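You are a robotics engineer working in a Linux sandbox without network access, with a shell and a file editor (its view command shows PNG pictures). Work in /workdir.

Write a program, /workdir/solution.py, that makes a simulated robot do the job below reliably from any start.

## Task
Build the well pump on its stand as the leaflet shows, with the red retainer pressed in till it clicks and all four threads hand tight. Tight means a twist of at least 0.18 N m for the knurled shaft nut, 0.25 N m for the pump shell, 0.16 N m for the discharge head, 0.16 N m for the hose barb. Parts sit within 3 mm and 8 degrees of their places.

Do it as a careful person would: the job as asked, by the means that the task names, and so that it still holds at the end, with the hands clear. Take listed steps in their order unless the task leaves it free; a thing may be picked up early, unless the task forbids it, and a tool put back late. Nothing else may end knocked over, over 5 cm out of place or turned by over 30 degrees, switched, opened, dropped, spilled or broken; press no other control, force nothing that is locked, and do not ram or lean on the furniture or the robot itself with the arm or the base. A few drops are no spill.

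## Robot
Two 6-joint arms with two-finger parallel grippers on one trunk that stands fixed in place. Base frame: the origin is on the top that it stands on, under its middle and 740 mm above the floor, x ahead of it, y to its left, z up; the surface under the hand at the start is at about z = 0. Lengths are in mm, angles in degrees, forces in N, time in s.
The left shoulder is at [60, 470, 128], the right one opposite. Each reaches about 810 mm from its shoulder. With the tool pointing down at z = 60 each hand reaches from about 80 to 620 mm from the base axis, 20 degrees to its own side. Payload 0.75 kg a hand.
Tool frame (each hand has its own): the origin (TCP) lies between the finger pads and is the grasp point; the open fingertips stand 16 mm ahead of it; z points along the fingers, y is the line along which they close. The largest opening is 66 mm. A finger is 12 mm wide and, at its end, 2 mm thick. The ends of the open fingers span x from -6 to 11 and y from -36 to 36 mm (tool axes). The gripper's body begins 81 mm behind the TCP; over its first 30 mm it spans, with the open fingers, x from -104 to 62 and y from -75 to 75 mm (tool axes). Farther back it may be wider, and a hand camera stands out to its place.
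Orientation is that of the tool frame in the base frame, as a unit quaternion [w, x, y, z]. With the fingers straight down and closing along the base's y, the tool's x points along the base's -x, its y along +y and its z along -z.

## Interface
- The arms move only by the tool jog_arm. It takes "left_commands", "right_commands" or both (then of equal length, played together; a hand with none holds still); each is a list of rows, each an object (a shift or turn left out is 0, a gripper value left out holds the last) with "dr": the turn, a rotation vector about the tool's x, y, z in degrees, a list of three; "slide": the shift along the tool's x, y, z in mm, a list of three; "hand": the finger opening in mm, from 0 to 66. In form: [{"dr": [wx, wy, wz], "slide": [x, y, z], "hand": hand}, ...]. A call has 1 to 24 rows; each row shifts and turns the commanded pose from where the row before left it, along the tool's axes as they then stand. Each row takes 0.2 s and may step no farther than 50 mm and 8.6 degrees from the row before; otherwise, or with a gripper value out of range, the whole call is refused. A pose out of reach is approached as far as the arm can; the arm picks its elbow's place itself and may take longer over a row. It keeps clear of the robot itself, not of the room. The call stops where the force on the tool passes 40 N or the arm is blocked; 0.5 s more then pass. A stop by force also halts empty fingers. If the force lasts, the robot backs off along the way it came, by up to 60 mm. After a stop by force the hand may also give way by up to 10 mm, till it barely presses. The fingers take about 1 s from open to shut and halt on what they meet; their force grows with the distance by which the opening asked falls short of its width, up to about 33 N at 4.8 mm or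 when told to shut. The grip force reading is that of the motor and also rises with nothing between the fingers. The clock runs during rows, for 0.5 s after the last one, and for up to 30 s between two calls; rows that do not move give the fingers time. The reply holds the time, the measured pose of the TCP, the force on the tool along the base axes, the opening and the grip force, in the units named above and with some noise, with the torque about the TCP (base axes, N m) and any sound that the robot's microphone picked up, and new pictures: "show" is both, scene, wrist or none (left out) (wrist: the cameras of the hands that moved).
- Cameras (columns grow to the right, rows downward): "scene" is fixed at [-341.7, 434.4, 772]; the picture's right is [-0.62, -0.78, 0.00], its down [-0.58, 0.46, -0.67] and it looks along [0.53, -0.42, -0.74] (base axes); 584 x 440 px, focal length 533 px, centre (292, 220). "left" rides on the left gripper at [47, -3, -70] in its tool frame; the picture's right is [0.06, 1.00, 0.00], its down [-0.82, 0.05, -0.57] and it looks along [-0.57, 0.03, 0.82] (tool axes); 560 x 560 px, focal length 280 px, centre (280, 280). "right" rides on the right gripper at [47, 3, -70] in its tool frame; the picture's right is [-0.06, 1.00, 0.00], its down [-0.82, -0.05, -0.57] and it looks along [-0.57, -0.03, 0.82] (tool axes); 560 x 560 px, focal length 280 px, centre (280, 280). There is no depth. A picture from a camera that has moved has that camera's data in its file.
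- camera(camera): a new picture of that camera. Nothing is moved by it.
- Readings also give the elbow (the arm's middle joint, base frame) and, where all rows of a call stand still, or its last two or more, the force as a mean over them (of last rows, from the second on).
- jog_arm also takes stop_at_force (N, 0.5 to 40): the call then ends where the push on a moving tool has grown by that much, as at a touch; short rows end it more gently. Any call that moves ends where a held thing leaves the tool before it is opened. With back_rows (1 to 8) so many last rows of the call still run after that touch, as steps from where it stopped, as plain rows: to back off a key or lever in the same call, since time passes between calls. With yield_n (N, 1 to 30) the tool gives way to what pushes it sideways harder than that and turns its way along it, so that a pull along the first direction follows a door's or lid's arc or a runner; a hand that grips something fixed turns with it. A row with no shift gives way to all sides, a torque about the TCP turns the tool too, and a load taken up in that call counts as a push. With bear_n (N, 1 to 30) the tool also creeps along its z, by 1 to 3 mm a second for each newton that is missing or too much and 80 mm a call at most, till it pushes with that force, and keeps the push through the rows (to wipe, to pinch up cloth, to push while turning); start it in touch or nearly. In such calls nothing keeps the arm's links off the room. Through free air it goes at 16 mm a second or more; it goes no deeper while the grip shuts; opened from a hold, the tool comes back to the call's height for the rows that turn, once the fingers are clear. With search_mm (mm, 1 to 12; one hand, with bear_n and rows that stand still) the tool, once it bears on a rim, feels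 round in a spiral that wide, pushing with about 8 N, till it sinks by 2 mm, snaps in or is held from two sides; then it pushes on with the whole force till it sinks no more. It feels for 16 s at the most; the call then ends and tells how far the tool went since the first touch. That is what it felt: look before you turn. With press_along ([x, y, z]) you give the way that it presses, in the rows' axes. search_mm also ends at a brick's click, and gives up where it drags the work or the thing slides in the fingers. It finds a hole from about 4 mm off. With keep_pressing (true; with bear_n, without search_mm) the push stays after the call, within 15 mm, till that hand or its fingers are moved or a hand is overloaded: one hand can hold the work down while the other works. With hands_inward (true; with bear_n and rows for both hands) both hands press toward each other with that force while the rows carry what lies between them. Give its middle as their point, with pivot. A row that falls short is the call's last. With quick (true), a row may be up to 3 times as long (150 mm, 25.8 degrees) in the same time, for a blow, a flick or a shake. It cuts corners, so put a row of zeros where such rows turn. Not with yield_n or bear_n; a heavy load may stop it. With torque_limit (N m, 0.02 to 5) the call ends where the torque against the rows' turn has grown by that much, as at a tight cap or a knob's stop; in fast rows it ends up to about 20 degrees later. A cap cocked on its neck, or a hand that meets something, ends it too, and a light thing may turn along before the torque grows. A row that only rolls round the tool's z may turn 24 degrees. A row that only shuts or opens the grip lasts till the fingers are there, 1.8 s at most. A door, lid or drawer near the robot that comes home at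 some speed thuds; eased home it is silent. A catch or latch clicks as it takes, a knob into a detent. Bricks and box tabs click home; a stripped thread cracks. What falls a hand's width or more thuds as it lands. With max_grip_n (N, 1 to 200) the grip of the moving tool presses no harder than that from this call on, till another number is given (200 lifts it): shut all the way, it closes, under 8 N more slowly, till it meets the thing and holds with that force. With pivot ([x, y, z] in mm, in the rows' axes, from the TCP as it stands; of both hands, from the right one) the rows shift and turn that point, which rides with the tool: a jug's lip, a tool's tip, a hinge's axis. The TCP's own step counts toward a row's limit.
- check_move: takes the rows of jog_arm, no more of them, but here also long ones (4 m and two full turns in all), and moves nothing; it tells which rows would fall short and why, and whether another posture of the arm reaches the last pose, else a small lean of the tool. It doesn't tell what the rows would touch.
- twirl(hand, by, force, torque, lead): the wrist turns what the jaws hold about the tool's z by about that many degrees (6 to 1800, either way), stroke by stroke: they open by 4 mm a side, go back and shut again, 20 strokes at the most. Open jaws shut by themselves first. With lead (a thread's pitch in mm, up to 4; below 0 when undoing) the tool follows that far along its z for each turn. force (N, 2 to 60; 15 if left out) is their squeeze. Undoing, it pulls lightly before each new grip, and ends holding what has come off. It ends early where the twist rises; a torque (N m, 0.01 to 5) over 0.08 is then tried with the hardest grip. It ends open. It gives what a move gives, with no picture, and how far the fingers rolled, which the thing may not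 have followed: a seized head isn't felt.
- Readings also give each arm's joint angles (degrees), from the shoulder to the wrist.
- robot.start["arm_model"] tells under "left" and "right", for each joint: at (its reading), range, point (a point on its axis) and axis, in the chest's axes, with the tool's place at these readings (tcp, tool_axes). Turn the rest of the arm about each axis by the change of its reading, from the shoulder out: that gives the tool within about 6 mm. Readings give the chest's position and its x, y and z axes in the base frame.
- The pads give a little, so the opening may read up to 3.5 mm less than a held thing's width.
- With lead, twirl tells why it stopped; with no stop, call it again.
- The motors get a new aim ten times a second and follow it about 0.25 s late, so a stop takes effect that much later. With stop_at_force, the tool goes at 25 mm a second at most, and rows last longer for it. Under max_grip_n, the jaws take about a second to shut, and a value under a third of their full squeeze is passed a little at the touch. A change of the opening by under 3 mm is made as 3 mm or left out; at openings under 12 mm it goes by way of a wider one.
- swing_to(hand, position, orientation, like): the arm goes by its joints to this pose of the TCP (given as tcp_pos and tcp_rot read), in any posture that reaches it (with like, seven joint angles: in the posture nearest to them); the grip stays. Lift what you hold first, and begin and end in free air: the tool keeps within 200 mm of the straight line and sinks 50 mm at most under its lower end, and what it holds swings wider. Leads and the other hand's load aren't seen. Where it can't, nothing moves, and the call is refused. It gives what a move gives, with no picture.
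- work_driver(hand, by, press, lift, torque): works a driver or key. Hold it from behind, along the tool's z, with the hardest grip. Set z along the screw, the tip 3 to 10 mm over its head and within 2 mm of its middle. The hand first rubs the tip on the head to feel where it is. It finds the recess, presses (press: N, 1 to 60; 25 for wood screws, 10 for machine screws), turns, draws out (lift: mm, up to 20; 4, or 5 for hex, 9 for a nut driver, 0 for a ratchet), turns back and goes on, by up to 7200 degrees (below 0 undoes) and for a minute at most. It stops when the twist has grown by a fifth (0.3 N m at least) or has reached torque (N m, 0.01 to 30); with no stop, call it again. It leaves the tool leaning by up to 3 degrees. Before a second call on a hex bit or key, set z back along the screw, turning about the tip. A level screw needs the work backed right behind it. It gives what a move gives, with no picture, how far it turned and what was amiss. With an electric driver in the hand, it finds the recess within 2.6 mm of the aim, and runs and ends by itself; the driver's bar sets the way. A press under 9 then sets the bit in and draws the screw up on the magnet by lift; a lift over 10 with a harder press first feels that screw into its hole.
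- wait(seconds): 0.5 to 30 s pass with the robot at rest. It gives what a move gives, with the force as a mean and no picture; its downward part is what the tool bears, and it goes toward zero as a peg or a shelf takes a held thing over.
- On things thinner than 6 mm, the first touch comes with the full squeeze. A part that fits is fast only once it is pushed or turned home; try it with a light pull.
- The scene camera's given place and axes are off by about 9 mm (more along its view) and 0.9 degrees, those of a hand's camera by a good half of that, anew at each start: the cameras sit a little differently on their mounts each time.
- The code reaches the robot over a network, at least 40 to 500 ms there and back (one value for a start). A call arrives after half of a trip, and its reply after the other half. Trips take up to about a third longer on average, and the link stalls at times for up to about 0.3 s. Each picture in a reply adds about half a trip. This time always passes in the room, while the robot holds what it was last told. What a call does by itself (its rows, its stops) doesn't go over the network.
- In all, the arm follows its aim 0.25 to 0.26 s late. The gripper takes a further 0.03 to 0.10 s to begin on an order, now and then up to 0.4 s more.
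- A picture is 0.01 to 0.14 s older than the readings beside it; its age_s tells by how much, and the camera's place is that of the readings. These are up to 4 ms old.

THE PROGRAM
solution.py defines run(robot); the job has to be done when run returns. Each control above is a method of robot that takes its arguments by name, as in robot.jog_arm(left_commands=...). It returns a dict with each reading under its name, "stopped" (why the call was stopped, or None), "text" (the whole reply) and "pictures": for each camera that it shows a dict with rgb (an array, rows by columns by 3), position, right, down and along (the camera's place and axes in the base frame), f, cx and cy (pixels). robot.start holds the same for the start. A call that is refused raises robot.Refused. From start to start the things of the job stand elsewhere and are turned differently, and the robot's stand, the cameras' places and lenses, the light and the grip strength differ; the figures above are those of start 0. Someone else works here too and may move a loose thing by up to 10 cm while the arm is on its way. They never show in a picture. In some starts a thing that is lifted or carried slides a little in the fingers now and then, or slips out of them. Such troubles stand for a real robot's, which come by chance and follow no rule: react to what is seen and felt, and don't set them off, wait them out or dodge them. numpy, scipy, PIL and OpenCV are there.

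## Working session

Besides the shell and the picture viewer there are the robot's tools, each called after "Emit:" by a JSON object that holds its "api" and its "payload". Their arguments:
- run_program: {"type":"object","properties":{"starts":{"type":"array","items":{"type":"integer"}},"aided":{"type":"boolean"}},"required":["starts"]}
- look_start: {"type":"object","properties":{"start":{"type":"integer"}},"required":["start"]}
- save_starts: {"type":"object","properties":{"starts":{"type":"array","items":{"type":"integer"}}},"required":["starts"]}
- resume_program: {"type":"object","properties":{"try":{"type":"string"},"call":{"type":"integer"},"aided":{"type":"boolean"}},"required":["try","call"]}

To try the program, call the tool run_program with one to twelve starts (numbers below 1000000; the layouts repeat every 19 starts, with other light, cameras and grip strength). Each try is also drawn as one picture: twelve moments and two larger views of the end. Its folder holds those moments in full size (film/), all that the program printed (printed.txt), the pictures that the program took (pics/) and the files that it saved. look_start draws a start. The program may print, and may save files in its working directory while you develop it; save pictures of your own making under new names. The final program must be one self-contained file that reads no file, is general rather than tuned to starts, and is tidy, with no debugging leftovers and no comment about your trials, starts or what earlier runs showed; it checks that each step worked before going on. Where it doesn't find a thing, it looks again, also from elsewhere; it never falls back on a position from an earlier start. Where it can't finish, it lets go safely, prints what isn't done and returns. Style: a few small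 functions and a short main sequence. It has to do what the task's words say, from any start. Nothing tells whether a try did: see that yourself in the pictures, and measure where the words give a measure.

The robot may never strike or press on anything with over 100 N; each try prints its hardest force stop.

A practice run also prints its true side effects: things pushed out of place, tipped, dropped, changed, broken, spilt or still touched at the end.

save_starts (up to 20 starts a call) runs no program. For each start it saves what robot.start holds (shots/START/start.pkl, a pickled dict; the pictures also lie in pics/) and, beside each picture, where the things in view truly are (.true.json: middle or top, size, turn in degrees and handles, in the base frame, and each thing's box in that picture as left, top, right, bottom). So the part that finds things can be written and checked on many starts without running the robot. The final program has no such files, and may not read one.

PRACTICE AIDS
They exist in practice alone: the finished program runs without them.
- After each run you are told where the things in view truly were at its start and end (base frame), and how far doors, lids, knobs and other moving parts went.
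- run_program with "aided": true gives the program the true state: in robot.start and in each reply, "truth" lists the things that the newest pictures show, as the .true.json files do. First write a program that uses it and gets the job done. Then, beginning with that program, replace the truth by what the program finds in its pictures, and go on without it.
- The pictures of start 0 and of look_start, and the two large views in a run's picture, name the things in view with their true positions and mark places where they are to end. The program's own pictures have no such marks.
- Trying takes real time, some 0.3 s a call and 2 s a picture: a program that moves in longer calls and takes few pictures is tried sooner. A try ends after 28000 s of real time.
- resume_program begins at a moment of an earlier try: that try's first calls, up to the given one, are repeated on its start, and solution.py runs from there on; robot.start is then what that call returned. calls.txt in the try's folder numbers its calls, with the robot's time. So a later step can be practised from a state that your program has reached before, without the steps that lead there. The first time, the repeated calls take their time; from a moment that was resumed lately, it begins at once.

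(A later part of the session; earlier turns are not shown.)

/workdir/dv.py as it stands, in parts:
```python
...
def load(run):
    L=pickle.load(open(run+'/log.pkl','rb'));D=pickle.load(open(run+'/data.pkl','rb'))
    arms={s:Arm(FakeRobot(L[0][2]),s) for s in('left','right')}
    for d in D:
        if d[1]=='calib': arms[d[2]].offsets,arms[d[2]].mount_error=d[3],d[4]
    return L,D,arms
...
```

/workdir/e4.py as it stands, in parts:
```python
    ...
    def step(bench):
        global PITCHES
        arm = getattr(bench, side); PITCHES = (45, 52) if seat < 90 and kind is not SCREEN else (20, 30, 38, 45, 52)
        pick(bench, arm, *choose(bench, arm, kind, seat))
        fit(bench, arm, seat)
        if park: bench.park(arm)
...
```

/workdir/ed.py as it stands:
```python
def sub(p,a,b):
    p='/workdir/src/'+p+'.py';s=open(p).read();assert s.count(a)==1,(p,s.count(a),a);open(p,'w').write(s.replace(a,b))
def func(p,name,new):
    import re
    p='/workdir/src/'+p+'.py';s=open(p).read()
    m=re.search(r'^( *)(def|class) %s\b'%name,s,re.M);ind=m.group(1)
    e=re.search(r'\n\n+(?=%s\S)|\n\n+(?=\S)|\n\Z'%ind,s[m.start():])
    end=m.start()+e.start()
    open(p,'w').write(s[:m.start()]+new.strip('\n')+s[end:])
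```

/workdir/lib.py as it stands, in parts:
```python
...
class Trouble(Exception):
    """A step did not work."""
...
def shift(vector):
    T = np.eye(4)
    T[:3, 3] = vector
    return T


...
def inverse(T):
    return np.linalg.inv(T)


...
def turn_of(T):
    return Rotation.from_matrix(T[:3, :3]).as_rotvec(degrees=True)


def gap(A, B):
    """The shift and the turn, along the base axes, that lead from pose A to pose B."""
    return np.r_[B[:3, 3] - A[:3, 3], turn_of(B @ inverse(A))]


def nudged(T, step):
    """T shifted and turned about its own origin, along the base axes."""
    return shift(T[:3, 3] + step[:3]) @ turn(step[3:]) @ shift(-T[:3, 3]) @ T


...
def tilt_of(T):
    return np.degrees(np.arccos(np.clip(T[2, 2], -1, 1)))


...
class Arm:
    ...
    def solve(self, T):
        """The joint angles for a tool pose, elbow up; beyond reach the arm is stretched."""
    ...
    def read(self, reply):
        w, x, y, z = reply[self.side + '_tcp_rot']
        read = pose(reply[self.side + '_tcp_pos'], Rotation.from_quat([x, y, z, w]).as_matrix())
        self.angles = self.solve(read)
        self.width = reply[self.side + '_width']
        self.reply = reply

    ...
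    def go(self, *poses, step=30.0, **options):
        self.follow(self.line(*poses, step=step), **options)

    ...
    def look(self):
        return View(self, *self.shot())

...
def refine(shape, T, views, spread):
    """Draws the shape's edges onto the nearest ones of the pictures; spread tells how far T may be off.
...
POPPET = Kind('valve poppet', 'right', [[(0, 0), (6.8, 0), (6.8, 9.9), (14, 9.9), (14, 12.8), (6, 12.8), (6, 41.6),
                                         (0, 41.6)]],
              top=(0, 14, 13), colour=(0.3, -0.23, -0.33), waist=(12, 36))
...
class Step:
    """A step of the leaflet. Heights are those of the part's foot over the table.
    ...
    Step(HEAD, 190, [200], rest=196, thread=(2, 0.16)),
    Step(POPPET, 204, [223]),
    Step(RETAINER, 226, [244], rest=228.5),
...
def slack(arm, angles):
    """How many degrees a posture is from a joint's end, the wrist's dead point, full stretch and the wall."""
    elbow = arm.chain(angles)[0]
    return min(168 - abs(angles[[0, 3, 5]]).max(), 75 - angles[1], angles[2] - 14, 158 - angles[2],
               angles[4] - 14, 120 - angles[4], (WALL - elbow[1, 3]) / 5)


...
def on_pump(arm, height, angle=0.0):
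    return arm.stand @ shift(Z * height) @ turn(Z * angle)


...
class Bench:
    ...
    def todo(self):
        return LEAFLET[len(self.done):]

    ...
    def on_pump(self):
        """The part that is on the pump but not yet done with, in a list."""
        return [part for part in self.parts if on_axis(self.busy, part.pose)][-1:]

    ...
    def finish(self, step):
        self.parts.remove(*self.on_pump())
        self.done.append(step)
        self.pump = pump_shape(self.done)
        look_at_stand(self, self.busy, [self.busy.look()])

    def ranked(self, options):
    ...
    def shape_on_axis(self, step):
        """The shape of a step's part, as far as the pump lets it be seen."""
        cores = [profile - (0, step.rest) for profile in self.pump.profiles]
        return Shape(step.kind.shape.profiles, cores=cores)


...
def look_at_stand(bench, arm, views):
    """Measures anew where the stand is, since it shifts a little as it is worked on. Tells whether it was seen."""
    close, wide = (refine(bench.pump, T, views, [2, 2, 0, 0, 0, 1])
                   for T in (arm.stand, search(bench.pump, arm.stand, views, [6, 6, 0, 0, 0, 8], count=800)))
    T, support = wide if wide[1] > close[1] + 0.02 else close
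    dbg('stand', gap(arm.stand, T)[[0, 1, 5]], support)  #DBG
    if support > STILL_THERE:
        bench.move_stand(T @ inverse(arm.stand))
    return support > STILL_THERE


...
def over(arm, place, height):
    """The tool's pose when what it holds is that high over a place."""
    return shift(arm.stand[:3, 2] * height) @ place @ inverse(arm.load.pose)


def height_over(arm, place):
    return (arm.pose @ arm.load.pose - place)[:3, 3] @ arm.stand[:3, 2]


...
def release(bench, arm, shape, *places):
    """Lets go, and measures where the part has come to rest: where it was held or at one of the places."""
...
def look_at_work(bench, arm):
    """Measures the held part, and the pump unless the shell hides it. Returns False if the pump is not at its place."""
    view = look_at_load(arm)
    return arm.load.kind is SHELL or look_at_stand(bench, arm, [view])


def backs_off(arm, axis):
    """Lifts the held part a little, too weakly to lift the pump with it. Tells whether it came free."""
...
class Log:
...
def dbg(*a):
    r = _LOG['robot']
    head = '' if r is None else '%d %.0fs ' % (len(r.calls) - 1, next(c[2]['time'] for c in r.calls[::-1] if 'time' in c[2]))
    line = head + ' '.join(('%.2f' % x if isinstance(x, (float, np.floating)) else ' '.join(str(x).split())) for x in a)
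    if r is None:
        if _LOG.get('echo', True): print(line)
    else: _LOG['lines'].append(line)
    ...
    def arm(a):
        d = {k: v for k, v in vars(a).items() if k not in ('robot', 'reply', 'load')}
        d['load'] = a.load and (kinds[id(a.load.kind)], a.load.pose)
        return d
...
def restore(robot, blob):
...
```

```bash
cd /workdir && cat src/j_build* src/z_dev*
```

```text
# ---------------------------------------------------------------- building

# Where a part that did not go on is tried next: shifts along x and y, and a turn.
TRIALS = [(0, 0, 0), (0, 0, 0), (1.2, 0, 5), (-1.2, 0, -5), (0, 1.2, 10), (0, -1.2, -10),
          (1.6, 1.6, 16), (-1.6, -1.6, -16), (1.6, -1.6, 24), (-1.6, 1.6, -24)]
STROKE = 320.0    # how far the hand turns a thread in one grip
ROLL_FRICTION = 0.16    # the most that the wrist's own friction adds to a twist's reading


def fitting(bench, arm, step, held):
    """The best way to bring a held part down the pump: the cost, its turn about the axis, the height to let go at."""
    points, best = bench.obstacles(arm, *bench.on_pump()), (np.inf, 0, step.rest)
    for angle in range(0, 360, step.symmetry):
        top = on_pump(arm, bench.pump.height + 12, angle) @ inverse(held)
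        above, roll = awkwardness(arm, [top], opening_for(step.kind), points), abs(arm.solve(top)[3]) / 15
        for drop in range(0, step.drop + 1, 5):
            if above + roll + drop / 2 < best[0]:
                poses = [on_pump(arm, step.rest + drop + z, angle) @ inverse(held) for z in (-2, 25)]
                cost = max(above, awkwardness(arm, poses, opening_for(step.kind), points)) + roll + drop / 2
                best = min(best, (cost, angle, step.rest + drop))
    return best


def fetch(bench, step):
    """Takes a part for the step in a grip with which it can be fitted. Returns the arm that holds it."""
    height = step.kind.waist[1]

    @cache
    def afterwards(arm, yaw, pitch):
        return fitting(bench, arm, step, inverse(grip_at(height, yaw, pitch)))[0] + pitch / 20

    for _ in range(4):
        parts = bench.on_pump() or [part for part in bench.parts if part.kind is step.kind]
        if not parts:
            raise Trouble('no %s is to be seen' % step.kind.name)
        options = [(cost + afterwards(arm, yaw % step.symmetry, pitch), part, arm, yaw, pitch)
                   for part in parts if tilt_of(part.pose) < 45
                   for cost, arm, yaw, pitch in grips_on(bench, part, height, (0, 10, 20, 30, 38, 45, 52))]
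        for cost, part, arm, yaw, pitch in bench.ranked(options):
            if cost < (np.inf if bench.on_pump() else 30):
                dbg('fetch', cost)  #DBG
                pick(bench, arm, part, grip_at(height, yaw, pitch))
                return arm
        rearrange(bench, parts)
    raise Trouble('the %s cannot be gripped as it has to be' % step.kind.name)


def look_at_work(bench, arm):
    """Measures the held part, and the pump unless the shell hides it. Returns False if the pump is not at its place."""
    view = look_at_load(arm)
    return arm.load.kind is SHELL or look_at_stand(bench, arm, [view])


def backs_off(arm, axis):
    """Lifts the held part a little, too weakly to lift the pump with it. Tells whether it came free."""
    arm.settle()
    start = height_over(arm, axis)
    for lift in (6.5, 9.5, 12):
        arm.feel(over(arm, axis, start + lift))
        dbg('back', height_over(arm, axis) - start, arm.reply.get(arm.side + '_mean force'))  #DBG
        if height_over(arm, axis) > start + 5:
            return True
    arm.settle()
    return False


def lower(arm, step, axis, gates, end):
    """Brings the held part down an axis, setting it right over each gate. Tells whether it got to the end."""
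    for gate in sorted(gates, reverse=True):
        if press(arm, axis, gate + 12) > gate + 14:
            return False
        if height_over(arm, axis) > gate + 3:
            arm.go(over(arm, axis, gate + 6), step=5)
            height = np.clip(height_over(arm, axis), gate + 4, gate + 8)
            arm.trim(over(arm, axis, height), arm.load.pose[:3, 3], (0.8, 0.8, 3))
    height = press(arm, axis, end - 6 * (end == step.rest), step.rest, step.tight)
    return height < step.rest + step.drop + (2.5 if step.thread else 1.8)


def line_up(bench, arm, step):
    """Brings the held part over the pump, turned as suits the arm. Returns that turn and the height to let go at."""
    angle = None
    for _ in range(3):
        before, (cost, angle, end) = angle, fitting(bench, arm, step, arm.load.pose)
        dbg('fitting', cost, angle, end, arm.solve(over(arm, on_pump(arm, 0, angle), end)))  #DBG
        if cost == np.inf:
            raise Trouble('the %s sits badly in the fingers' % step.kind.name)
        if before is not None and abs(wrap(angle - before)) <= 10:
            break
        bench.travel(arm, over(arm, on_pump(arm, 0, angle), bench.pump.height + 12), look=True)
        if not look_at_work(bench, arm):
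            raise Trouble('the stand is not where it was')
    return angle, end


def fit(bench, arm, step):
    """Brings the held part down the pump to its rest, and lets go. Where it catches, it is lifted and tried anew."""
    if on_axis(arm, arm.pose @ arm.load.pose):
        now = turn_of(inverse(arm.stand) @ arm.pose @ arm.load.pose)[2]
        angle, end = now - wrap(now, step.symmetry), step.rest
        if height_over(arm, arm.stand) > step.tight - 4:
            backs_off(arm, on_pump(arm, 0, angle))
    else:
        angle, end = line_up(bench, arm, step)
    gates, freed, stuck = list(step.gates), 0, 0
    while freed < len(TRIALS) and stuck < 3:
        x, y, twist = TRIALS[freed]
        axis = shift([x, y, 0]) @ on_pump(arm, 0, angle + twist * (step.kind is IMPELLER))
        if lower(arm, step, axis, gates, end):
            return release(bench, arm, bench.shape_on_axis(step), on_pump(arm, step.rest, angle))
        caught = height_over(arm, axis)
        dbg('CAUGHT', caught, end)  #DBG
        if caught > step.tight and min(abs(caught - gate) for gate in gates) > 12:
            gates.append(caught)
        if backs_off(arm, axis):
            freed += 1
        else:
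            stuck += 1
        look_at_work(bench, arm)
    raise Trouble('the %s does not go on' % step.kind.name)


def click_in(bench, step):
    """Presses the retainer home with the fingertips, one on either side of the poppet's stem."""
    if bench.busy.clicked:
        return
    arm, held = bench.nearer_arm(), inverse(grip_at(step.kind.shape.height + 4.5, 0, 0))
    axis = on_pump(arm, 0, fitting(bench, arm, step, held)[1])
    above = shift(15 * Z) @ axis @ shift(Z * step.rest) @ inverse(held)
    bench.travel(arm, above, hand=22)
    arm.trim(above, PADS, (1.5, 1.5, 5))
    arm.load = Part(step.kind, held)
    press(arm, axis, step.seat - 9, tight=step.rest + 3)
    arm.load = None
    arm.go(shift(20 * Z) @ above, step=10)
    arm.grip(opening_for(step.kind))
    if not arm.clicked:
        raise Trouble('the retainer has not clicked')


def round_part(arm, step, height, roll=0.0, centre=0.0):
    """The tool's pose upright round a part at this height, with the last joint at roll and the axis at x = centre."""
    T = arm.stand @ tool(Z * (max(height, step.seat) + step.kind.waist[1] + PADS[2]), 0)
    return T @ turn(Z * (roll - arm.solve(T)[5])) @ shift(-X * centre)


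def get_ready(arm, step, height, roll, centre=0.0):
    arm.roll(roll - arm.angles[5])
    arm.trim(round_part(arm, step, height, roll, centre), PADS * Z, (1.3, 1.3, 2.5))


def look_at_thread(bench, arm, step, height):
    """Measures the part on its thread, which also tells how far the stand has slid. Returns its height."""
    (part,) = bench.on_pump()
    part.pose, support = measure(bench.shape_on_axis(step), on_pump(arm, max(height, step.seat)), [arm.look()], 8, 8)
    dbg('on thread', (inverse(arm.stand) @ part.pose)[:3, 3], tilt_of(part.pose), support)  #DBG
    if support < STILL_THERE:
        raise Trouble('the %s is not on its thread' % step.kind.name)
    height = (inverse(arm.stand) @ part.pose)[2, 3]
    bench.move_stand(shift((part.pose - on_pump(arm, height))[:3, 3] * (1, 1, 0)))
    return height


def stroke(arm, step, height):
    """Turns the part by most of a turn in a light grip. Tells whether it ran freely all the way."""
    get_ready(arm, step, height, -STROKE / 2)
    arm.grip(0, force=15 if step.kind is NUT else 10)
    ran = arm.roll(STROKE, step.thread[0] * STROKE / 360, torque_limit=0.12)
    dbg('stroke', apply(inverse(arm.stand) @ arm.pose, PADS * Z), arm.angles[5], arm.width, arm.twist)  #DBG
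    if not ran:
        arm.settle()
    arm.grip(opening_for(step.kind))
    return ran


def tighten(arm, step):
    """Turns the part on in small steps in a hard grip. Tells whether its twist got well over the one asked for."""
    wanted, twists, held = step.thread[1], [0], 0
    get_ready(arm, step, step.seat, -40, PADS[0])
    arm.grip(0)
    arm.settle(5)   # pressed down, the stand does not turn along
    while held < 2.3 * wanted and len(twists) < 17:
        arm.roll(3.0 if step.kind is NUT else 1.5)
        twists.append(arm.twist)
        held = max(held, min(twists[-2:]))
        dbg('twist', arm.angles[5], arm.twist, arm.width)  #DBG
    arm.settle(3)
    arm.grip(opening_for(step.kind))
    print('The %s took a twist of %.2f N m.' % (step.kind.name, held))
    return held > wanted + ROLL_FRICTION


def screw(bench, step):
    """Turns the part that rests on its thread down to its seat, stroke by stroke, and tightens it."""
    (part,), (pitch, _), arm = bench.on_pump(), step.thread, bench.nearer_arm()
    height = (inverse(bench.busy.stand) @ part.pose)[2, 3]
    bench.travel(arm, round_part(arm, step, height + 12), hand=opening_for(step.kind), look=True)
    height = look_at_thread(bench, arm, step, height)
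    arm.go(round_part(arm, step, height), step=4)
    for _ in range(14):
        ran = stroke(arm, step, height)
        height -= ran * pitch * STROKE / 360
        if not ran or height < step.seat - 2 * pitch:
            get_ready(arm, step, height, -40, PADS[0])
            height = look_at_thread(bench, arm, step, height)
            if sits(arm, step, part.pose, step.seat) and tighten(arm, step):
                return draw_back(arm)
    raise Trouble('the %s does not get tight' % step.kind.name)


def free_hand(bench):
    """Leaves the hand empty and clear of things: a held part is set down, unless it sits fast on the pump."""
    arm = bench.busy
    if not holds(arm):
        return withdraw(arm, min(max(arm.width, 25) + 15, FULL_OPEN))
    T = arm.pose @ arm.load.pose
    if on_axis(arm, T) and height_over(arm, arm.stand) < bench.pump.height + 5:
        axis = on_pump(arm, 0, turn_of(inverse(arm.stand) @ T)[2])
        if not backs_off(arm, axis):
            return release(bench, arm, bench.shape_on_axis(bench.todo[0]))
        arm.go(over(arm, axis, bench.pump.height + 12), step=8)
    set_down(bench, arm)


def recover(bench, step):
    """After a mishap: frees the hand and looks for the parts again, on the other side too if need be."""
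    free_hand(bench)
    for arm in sorted(bench.arms, key=lambda arm: arm is not bench.busy):
        look_around(bench, arm)
        if step.kind not in bench.missing():
            break


def install(bench, step):
    """Does one step of the leaflet and checks it; after a mishap it is begun anew."""
    for mishaps in range(7):
        bench.mishaps = mishaps
        try:
            if mishaps:
                recover(bench, step)
            if not bench.placed(step):
                fit(bench, fetch(bench, step), step)
            if not bench.placed(step):
                raise Trouble('the %s is not home' % step.kind.name)
            if step.kind is RETAINER:
                click_in(bench, step)
            if step.thread:
                screw(bench, step)
            return bench.finish(step)
        except Trouble as trouble:
            dbg('TROUBLE', trouble)  #DBG
            print('Trying again:', trouble)
    raise Trouble('the %s could not be fitted' % step.kind.name)


def give_up(bench, trouble):
    """Tells what is not done, lets go of what is held, and takes the hand out of the way."""
    dbg('GAVE UP', trouble)  #DBG
    print('Stopped, as %s. Not done: %s.' % (trouble, ', '.join(step.kind.name for step in bench.todo) or 'parking'))
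    with suppress(Trouble):
        free_hand(bench)
    with suppress(Trouble):
        bench.park()


def run(robot):
    bench = Bench(robot)
    try:
        take_stock(bench)
        for step in LEAFLET:
            checkpoint(bench)  #DBG
            install(bench, step)
        bench.park()
        print('The pump is built.')
    except Trouble as trouble:
        give_up(bench, trouble)

import pickle, traceback, time
np.set_printoptions(precision=2, suppress=True, linewidth=220)
class Log:
    def __init__(s, robot):
        s._r = robot; s.start = robot.start; s.Refused = robot.Refused; s.calls = [('start', {}, robot.start)]
    def __getattr__(s, n):
        f = getattr(s._r, n)
        def g(**k):
            r = f(**k); s.calls.append((n, k, r)); return r
        return g
_LOG = {'robot': None, 'lines': [], 'data': []}
def dbg(*a):
    r = _LOG['robot']
    head = '' if r is None else '%d %.0fs ' % (len(r.calls) - 1, next(c[2]['time'] for c in r.calls[::-1] if 'time' in c[2]))
    line = head + ' '.join(('%.2f' % x if isinstance(x, (float, np.floating)) else ' '.join(str(x).split())) for x in a)
    if r is None:
        if _LOG.get('echo', True): print(line)
    else: _LOG['lines'].append(line)
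def keep(*a):
    r = _LOG['robot']
    if r is not None: _LOG['data'].append((len(r.calls) - 1,) + a)
def logged(main):
    def run(robot):
        robot = _LOG['robot'] = Log(robot); _LOG['lines'].clear(); _LOG['data'].clear(); keep('offset', OFFSET)
        try: main(robot)
        except Exception:
            dbg(traceback.format_exc()); print(traceback.format_exc()[-200:])
        finally:
            open('dbg.txt', 'w').write('\n'.join(_LOG['lines']) + '\n')
            pickle.dump(robot.calls, open('log.pkl', 'wb')); pickle.dump(_LOG['data'], open('data.pkl', 'wb'))
    return run
def checkpoint(bench, name=None):
    name = name or 's%d' % len(bench.done)
    kinds = {id(v): k for k, v in globals().items() if isinstance(v, Kind)}
    def arm(a):
        d = {k: v for k, v in vars(a).items() if k not in ('robot', 'reply', 'load')}
        d['load'] = a.load and (kinds[id(a.load.kind)], a.load.pose)
        return d
    state = dict(arms=[arm(a) for a in bench.arms], parts=[(kinds[id(p.kind)], p.pose) for p in bench.parts],
                 done=len(bench.done), busy=bench.arms.index(bench.busy), fixed=bench.fixed)
    keep('state', name, pickle.dumps(state)); dbg('=====', name, bench.todo[0].kind.name if bench.todo else '')
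def restore(robot, blob):
    state, g = pickle.loads(blob), globals()
    if 'built' in state:
        state = dict(arms=[state['right'], state['left']], parts=state['parts'], done=len(state['built']), fixed=state['rest']['fixed'],
                     busy=int(len(state['built']) in range(2, 12)))
        for d in state['arms']: d.update(push=np.zeros(6), heard='', spots=np.array([[x, y * d['sign'], 0.] for x in (130, 190) for y in (260, 200)]))
    bench = object.__new__(Bench); bench.fixed = state['fixed']; bench.arms = []; bench.mishaps = 0
    for d in state['arms']:
        a = object.__new__(Arm); vars(a).update(d); a.robot = robot; a.reply = {}
        a.load = a.load and Part(g[a.load[0]], a.load[1]); bench.arms.append(a)
    bench.parts = [Part(g[k], T) for k, T in state['parts']]; bench.busy = bench.arms[state['busy']]
    bench.done = LEAFLET[:state['done']]; bench.pump = pump_shape(bench.done)
    return bench
RESUME = None
OFFSET = 0
LAST = 99
_full_run = run
def run(robot):
    if not RESUME and LAST == 99: return _full_run(robot)
    bench = restore(robot, RESUME[1]) if RESUME else Bench(robot)
    if not RESUME: take_stock(bench)
    for step in bench.todo:
        checkpoint(bench)
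        if len(bench.done) >= LAST: return
        install(bench, step)
    checkpoint(bench); bench.park()
```

```bash
cd /workdir && cp -r src bak/src_040 && cat > tmp/e41.py <<'EOF'
from ed import *
func('h_bench','move_stand','''
    def move_stand(self, arm, T):
        """Notes that an arm has seen the stand at T. For the other arm it has slid and turned by as much."""
        slide = gap(arm.stand, T) * (1, 1, 0, 0, 0, 1)
        for each in self.arms:
            each.stand = T if each is arm else nudged(each.stand, slide)
''')
sub('h_bench','''        look_at_stand(self, self.busy, [self.busy.look()])
''','''        if step.thread:
            look_at_stand(self, self.busy, [self.busy.look()])
''')
sub('h_bench','refine(bench.pump, T, views, [2, 2, 0, 0, 0, 1])','refine(bench.pump, T, views, [2, 2, 0, 0.5, 0.5, 1])')
sub('h_bench',"dbg('stand', gap(arm.stand, T)[[0, 1, 5]], support)","dbg('stand', gap(arm.stand, T)[[0, 1, 5]], support, tilt_of(T))")
sub('h_bench','bench.move_stand(T @ inverse(arm.stand))','bench.move_stand(arm, T)')
sub('j_build','bench.move_stand(shift((part.pose - on_pump(arm, height))[:3, 3] * (1, 1, 0)))','bench.move_stand(arm, shift((part.pose - on_pump(arm, height))[:3, 3] * (1, 1, 0)) @ arm.stand)')
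sub('j_build','''        look_at_work(bench, arm)
    raise Trouble('the %s does not go on' % step.kind.name)''','''        look_at_work(bench, arm)
        if tilt_of(arm.pose @ arm.load.pose) > 12 or slack(arm, arm.solve(over(arm, axis, caught))) < -5:
            raise Trouble('the %s has turned in the fingers' % step.kind.name)
    raise Trouble('the %s does not go on' % step.kind.name)''')
sub('j_build','''        axis = on_pump(arm, 0, turn_of(inverse(arm.stand) @ T)[2])
        if not backs_off(arm, axis):
            return release(bench, arm, bench.shape_on_axis(bench.todo[0]))
        arm.go(over(arm, axis, bench.pump.height + 12), step=8)
''','''        rise = bench.pump.height + 12 - height_over(arm, arm.stand)
        if not backs_off(arm, T):
            return release(bench, arm, bench.shape_on_axis(bench.todo[0]))
        arm.go(over(arm, T, rise), step=8)
''')
sub('e_parts','Step(POPPET, 204, [223]),','Step(POPPET, 204, [223], rest=207),')
sub('j_build','for mishaps in range(7):','for mishaps in range(9):')
EOF
PYTHONPATH=. python tmp/e41.py && python build.py && grep -n "rest" src/*.py | grep -v "^src/z" | head -40; ls runs | tail -20; cat ep.py; cat st.py
```

```text
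src/b_arm.py:142:        """Moves through free air, and learns from where the joints come to rest how far they are off their command."""
src/b_arm.py:175:        """Lets the arm rest where it is, pressing down with this force and no more."""
src/c_view.py:158:    """Draws the shape's edges onto the nearest ones of the pictures; spread tells how far T may be off.
src/e_parts.py:61:    seat: where it ends. rest: where it is let go, if that is higher. drop: how much higher still it may be let go.
src/e_parts.py:66:    def __init__(self, kind, seat, gates, rest=None, drop=0, tight=0, thread=None):
src/e_parts.py:68:        self.rest = rest or seat
src/e_parts.py:77:    Step(NUT, 172, [186], rest=179, thread=(1.25, 0.18)),
src/e_parts.py:78:    Step(SHELL, 44, [157], rest=50, thread=(2, 0.25)),
src/e_parts.py:79:    Step(HEAD, 190, [200], rest=196, thread=(2, 0.16)),
src/e_parts.py:80:    Step(POPPET, 204, [223], rest=207),
src/e_parts.py:81:    Step(RETAINER, 226, [244], rest=228.5),
src/e_parts.py:82:    Step(BARB, 220, [240], rest=226, thread=(2, 0.16))]
src/f_find.py:55:    """Spots about a middle where a part can be set down, the evenest and nearest first."""
src/f_find.py:65:    """The views that show a point unhidden and from nearest."""
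src/h_bench.py:55:        return any(sits(self.busy, step, part.pose, step.rest) for part in self.on_pump())
src/h_bench.py:101:        cores = [profile - (0, step.rest) for profile in self.pump.profiles]
src/h_bench.py:147:    """Adds the next part if it has come to rest on the pump, where it is most likely in its place."""
src/h_bench.py:149:    shape, views = bench.shape_on_axis(step), best_views(views, on_pump(arm, step.rest)[:3, 3])
src/h_bench.py:150:    heights = [step.rest, *np.arange(step.seat, max(step.gates) + 9, 10)]
src/h_bench.py:152:    fits = [(support + 0.05 * sits(arm, step, T, step.rest), T) for T, support in fits
src/i_hand.py:39:    rest_of_it = apply(part.pose, part.kind.shape.hull[part.kind.shape.hull[:, 2] > height + 25])
src/i_hand.py:41:        points = np.vstack([bench.obstacles(arm, part), rest_of_it])
src/i_hand.py:133:    """Lets go, and measures where the part has come to rest: where it was held or at one of the places."""
src/i_hand.py:144:def resting_place(bench, arm, load):
src/i_hand.py:165:    place = resting_place(bench, arm, arm.load)
src/i_hand.py:185:        return resting_place(bench, arm, Part(parts[0].kind, inverse(grip_at(height, 0, pitch)))) is not None
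src/j_build.py:14:    points, best = bench.obstacles(arm, *bench.on_pump()), (np.inf, 0, step.rest)
src/j_build.py:20:                poses = [on_pump(arm, step.rest + drop + z, angle) @ inverse(held) for z in (-2, 25)]
src/j_build.py:22:                best = min(best, (cost, angle, step.rest + drop))
src/j_build.py:78:    height = press(arm, axis, end - 6 * (end == step.rest), step.rest, step.tight)
src/j_build.py:79:    return height < step.rest + step.drop + (2.5 if step.thread else 1.8)
src/j_build.py:99:    """Brings the held part down the pump to its rest, and lets go. Where it catches, it is lifted and tried anew."""
src/j_build.py:102:        angle, end = now - wrap(now, step.symmetry), step.rest
src/j_build.py:112:            return release(bench, arm, bench.shape_on_axis(step), on_pump(arm, step.rest, angle))
src/j_build.py:133:    above = shift(15 * Z) @ axis @ shift(Z * step.rest) @ inverse(held)
src/j_build.py:137:    press(arm, axis, step.seat - 9, tight=step.rest + 3)
src/j_build.py:198:    """Turns the part that rests on its thread down to its seat, stroke by stroke, and tightens it."""
037_start2
037_start4
038_start19
038_start22
038_start24
038_start25
039_start26
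039_start27
039_start28
039_start29
039_start31
039_start32
040_start20
040_start21
040_start30
040_start33
040_start34
040_start35
040_start36
040_start37
"""ep.py RUN name lo hi: compact episode: one line per call"""
import pickle,sys,re,numpy as np
run,name=sys.argv[1:3];lo,hi=map(int,sys.argv[3:5])
L=pickle.load(open(run+'/log.pkl','rb'));lines={}
for l in open(run+'/dbg.txt'):
    w=l.split(None,2);i=int(w[0])
    if lo<=i<=hi:
        t=re.sub(r'-?\d+\.\d*',lambda m:'%.1f'%float(m[0]) if abs(float(m[0]))>1 or ' press' in l or ' trim' in l else m[0],w[2].strip()).replace('[ ','[').replace(' ]',']')
        if t.startswith('press'):
            p=re.findall(r'\[([^\]]*)\]',t);t='press [%s] F%s Fz%s'%(p[0],t.split(']')[2].split()[0],p[2].split(',')[-1] if len(p)>2 else '')
        if t.startswith('trim'): t=t.split(']')[0]+']'
        lines.setdefault(i,[]).append(t[:80])
last=None
for i in range(lo,hi+1):
    T=L[i][2].get('truth',[]);st=[t for t in T if t['name']=='pump stand'];t=[t for t in T if name in t['name']];s=''
    if t and st:
        t=min(t,key=lambda t:abs(t['centre'][0]-st[0]['centre'][0])+abs(t['centre'][1]-st[0]['centre'][1])-t['centre'][2])
        s='T(%g %g z%g t%s)'%(t['centre'][0]-st[0]['centre'][0],t['centre'][1]-st[0]['centre'][1],t['centre'][2]-t['size'][2]/2,t.get('tilt'))+(' st t%s'%st[0]['tilt'] if st[0].get('tilt') else '')
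    if i in lines or s!=last: print(i,s if s!=last else '','; '.join(lines.get(i,[])))
    last=s
"""st.py RUNNO: per start: step times, catches, twists, low supports"""
import sys,re,glob
for f in sorted(glob.glob('runs/%s_start*/dbg.txt'%sys.argv[1]),key=lambda f:int(re.search(r'start(\d+)',f)[1])):
    step='';ev=[];tw={};low={};t0=0;times=[];fmax={};prev=None
    for l in open(f):
        w=l.split()
        if len(w)<3: continue
        if w[2]=='=====': step=w[3];t=int(w[1][:-1]);times.append(t-t0);t0=t
        if w[2] in('CAUGHT',): ev.append('%s@%s C%s'%(step,w[0],w[3]))
        if w[2]=='CUT' and 'torque' not in l: ev.append('%s@%s CUT'%(step,w[0]))
        if w[2]=='TROUBLE': ev.append('%s@%s T:%s'%(step,w[0],' '.join(w[4:])[-34:]))
        if w[2]=='set': ev.append('%s@%s set'%(step,w[0]))
        if w[2]=='SOUND': ev.append(w[3])
        if w[2]=='twist': tw.setdefault(step,[]).append(float(w[4]))
        if w[2]=='press':
            z=float(re.findall(r'\[([^\]]*)\]',l)[0].split()[2]);F=float(l.split(']')[2].split()[0])
            if prev and prev-z>5 and step in('s1','s3','s5','s7','s9'): fmax[step]=max(fmax.get(step,0),F)
            prev=z
        if w[2] in('look','load','stand','released'):
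            s=float(l.split(']')[-1].split()[0])
            if s<low.get(w[2],(9,))[0]: low[w[2]]=(s,step+'@'+w[0])
    print(f.split('/')[1],'| twist',{k:'%.2f/%d'%(v[-1],len(v)) for k,v in tw.items()},'| slide',[round(v) for v in fmax.values()],'|',' '.join('%s %.2f %s'%(k,*v) for k,v in low.items()))
    print('    ','; '.join(ev))
    if '-t' in sys.argv: print('    ',times)
```

```bash
cd /workdir
cat > tmp/smoke.py <<'EOF'
import sys,pickle
sys.path.insert(0,'/workdir')
import lib
from lib import *
L=pickle.load(open('/workdir/runs/040_start30/log.pkl','rb'))
D=pickle.load(open('/workdir/runs/040_start30/data.pkl','rb'))
class R:
    start=L[0][2]
    class Refused(Exception): pass
d=[d for d in D if d[1]=='state' and d[2]=='s3'][-1]
b=restore(R,d[3])
arm=b.busy
k=d[0]
while arm.side not in L[k][2].get('pictures',{}): k-=1
arm.read(L[k][2])
before=[a.stand.copy() for a in b.arms]
print(look_at_stand(b,arm,[arm.look()]))
for a,T in zip(b.arms,before): print(a.side,gap(T,a.stand))
EOF
OMP_NUM_THREADS=1 python tmp/smoke.py; df -h /workdir | tail -1; du -sh runs
```

```text
stand [-1.84 0.68 -0.52] 0.34 0.92
True
right [-1.84  0.68  0.   -0.    0.   -0.52]
left [-1.84  0.68  0.    0.17  0.5  -0.52]
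/dev/vda        252G  8.1G   74G  10% /
6.4G	runs
```

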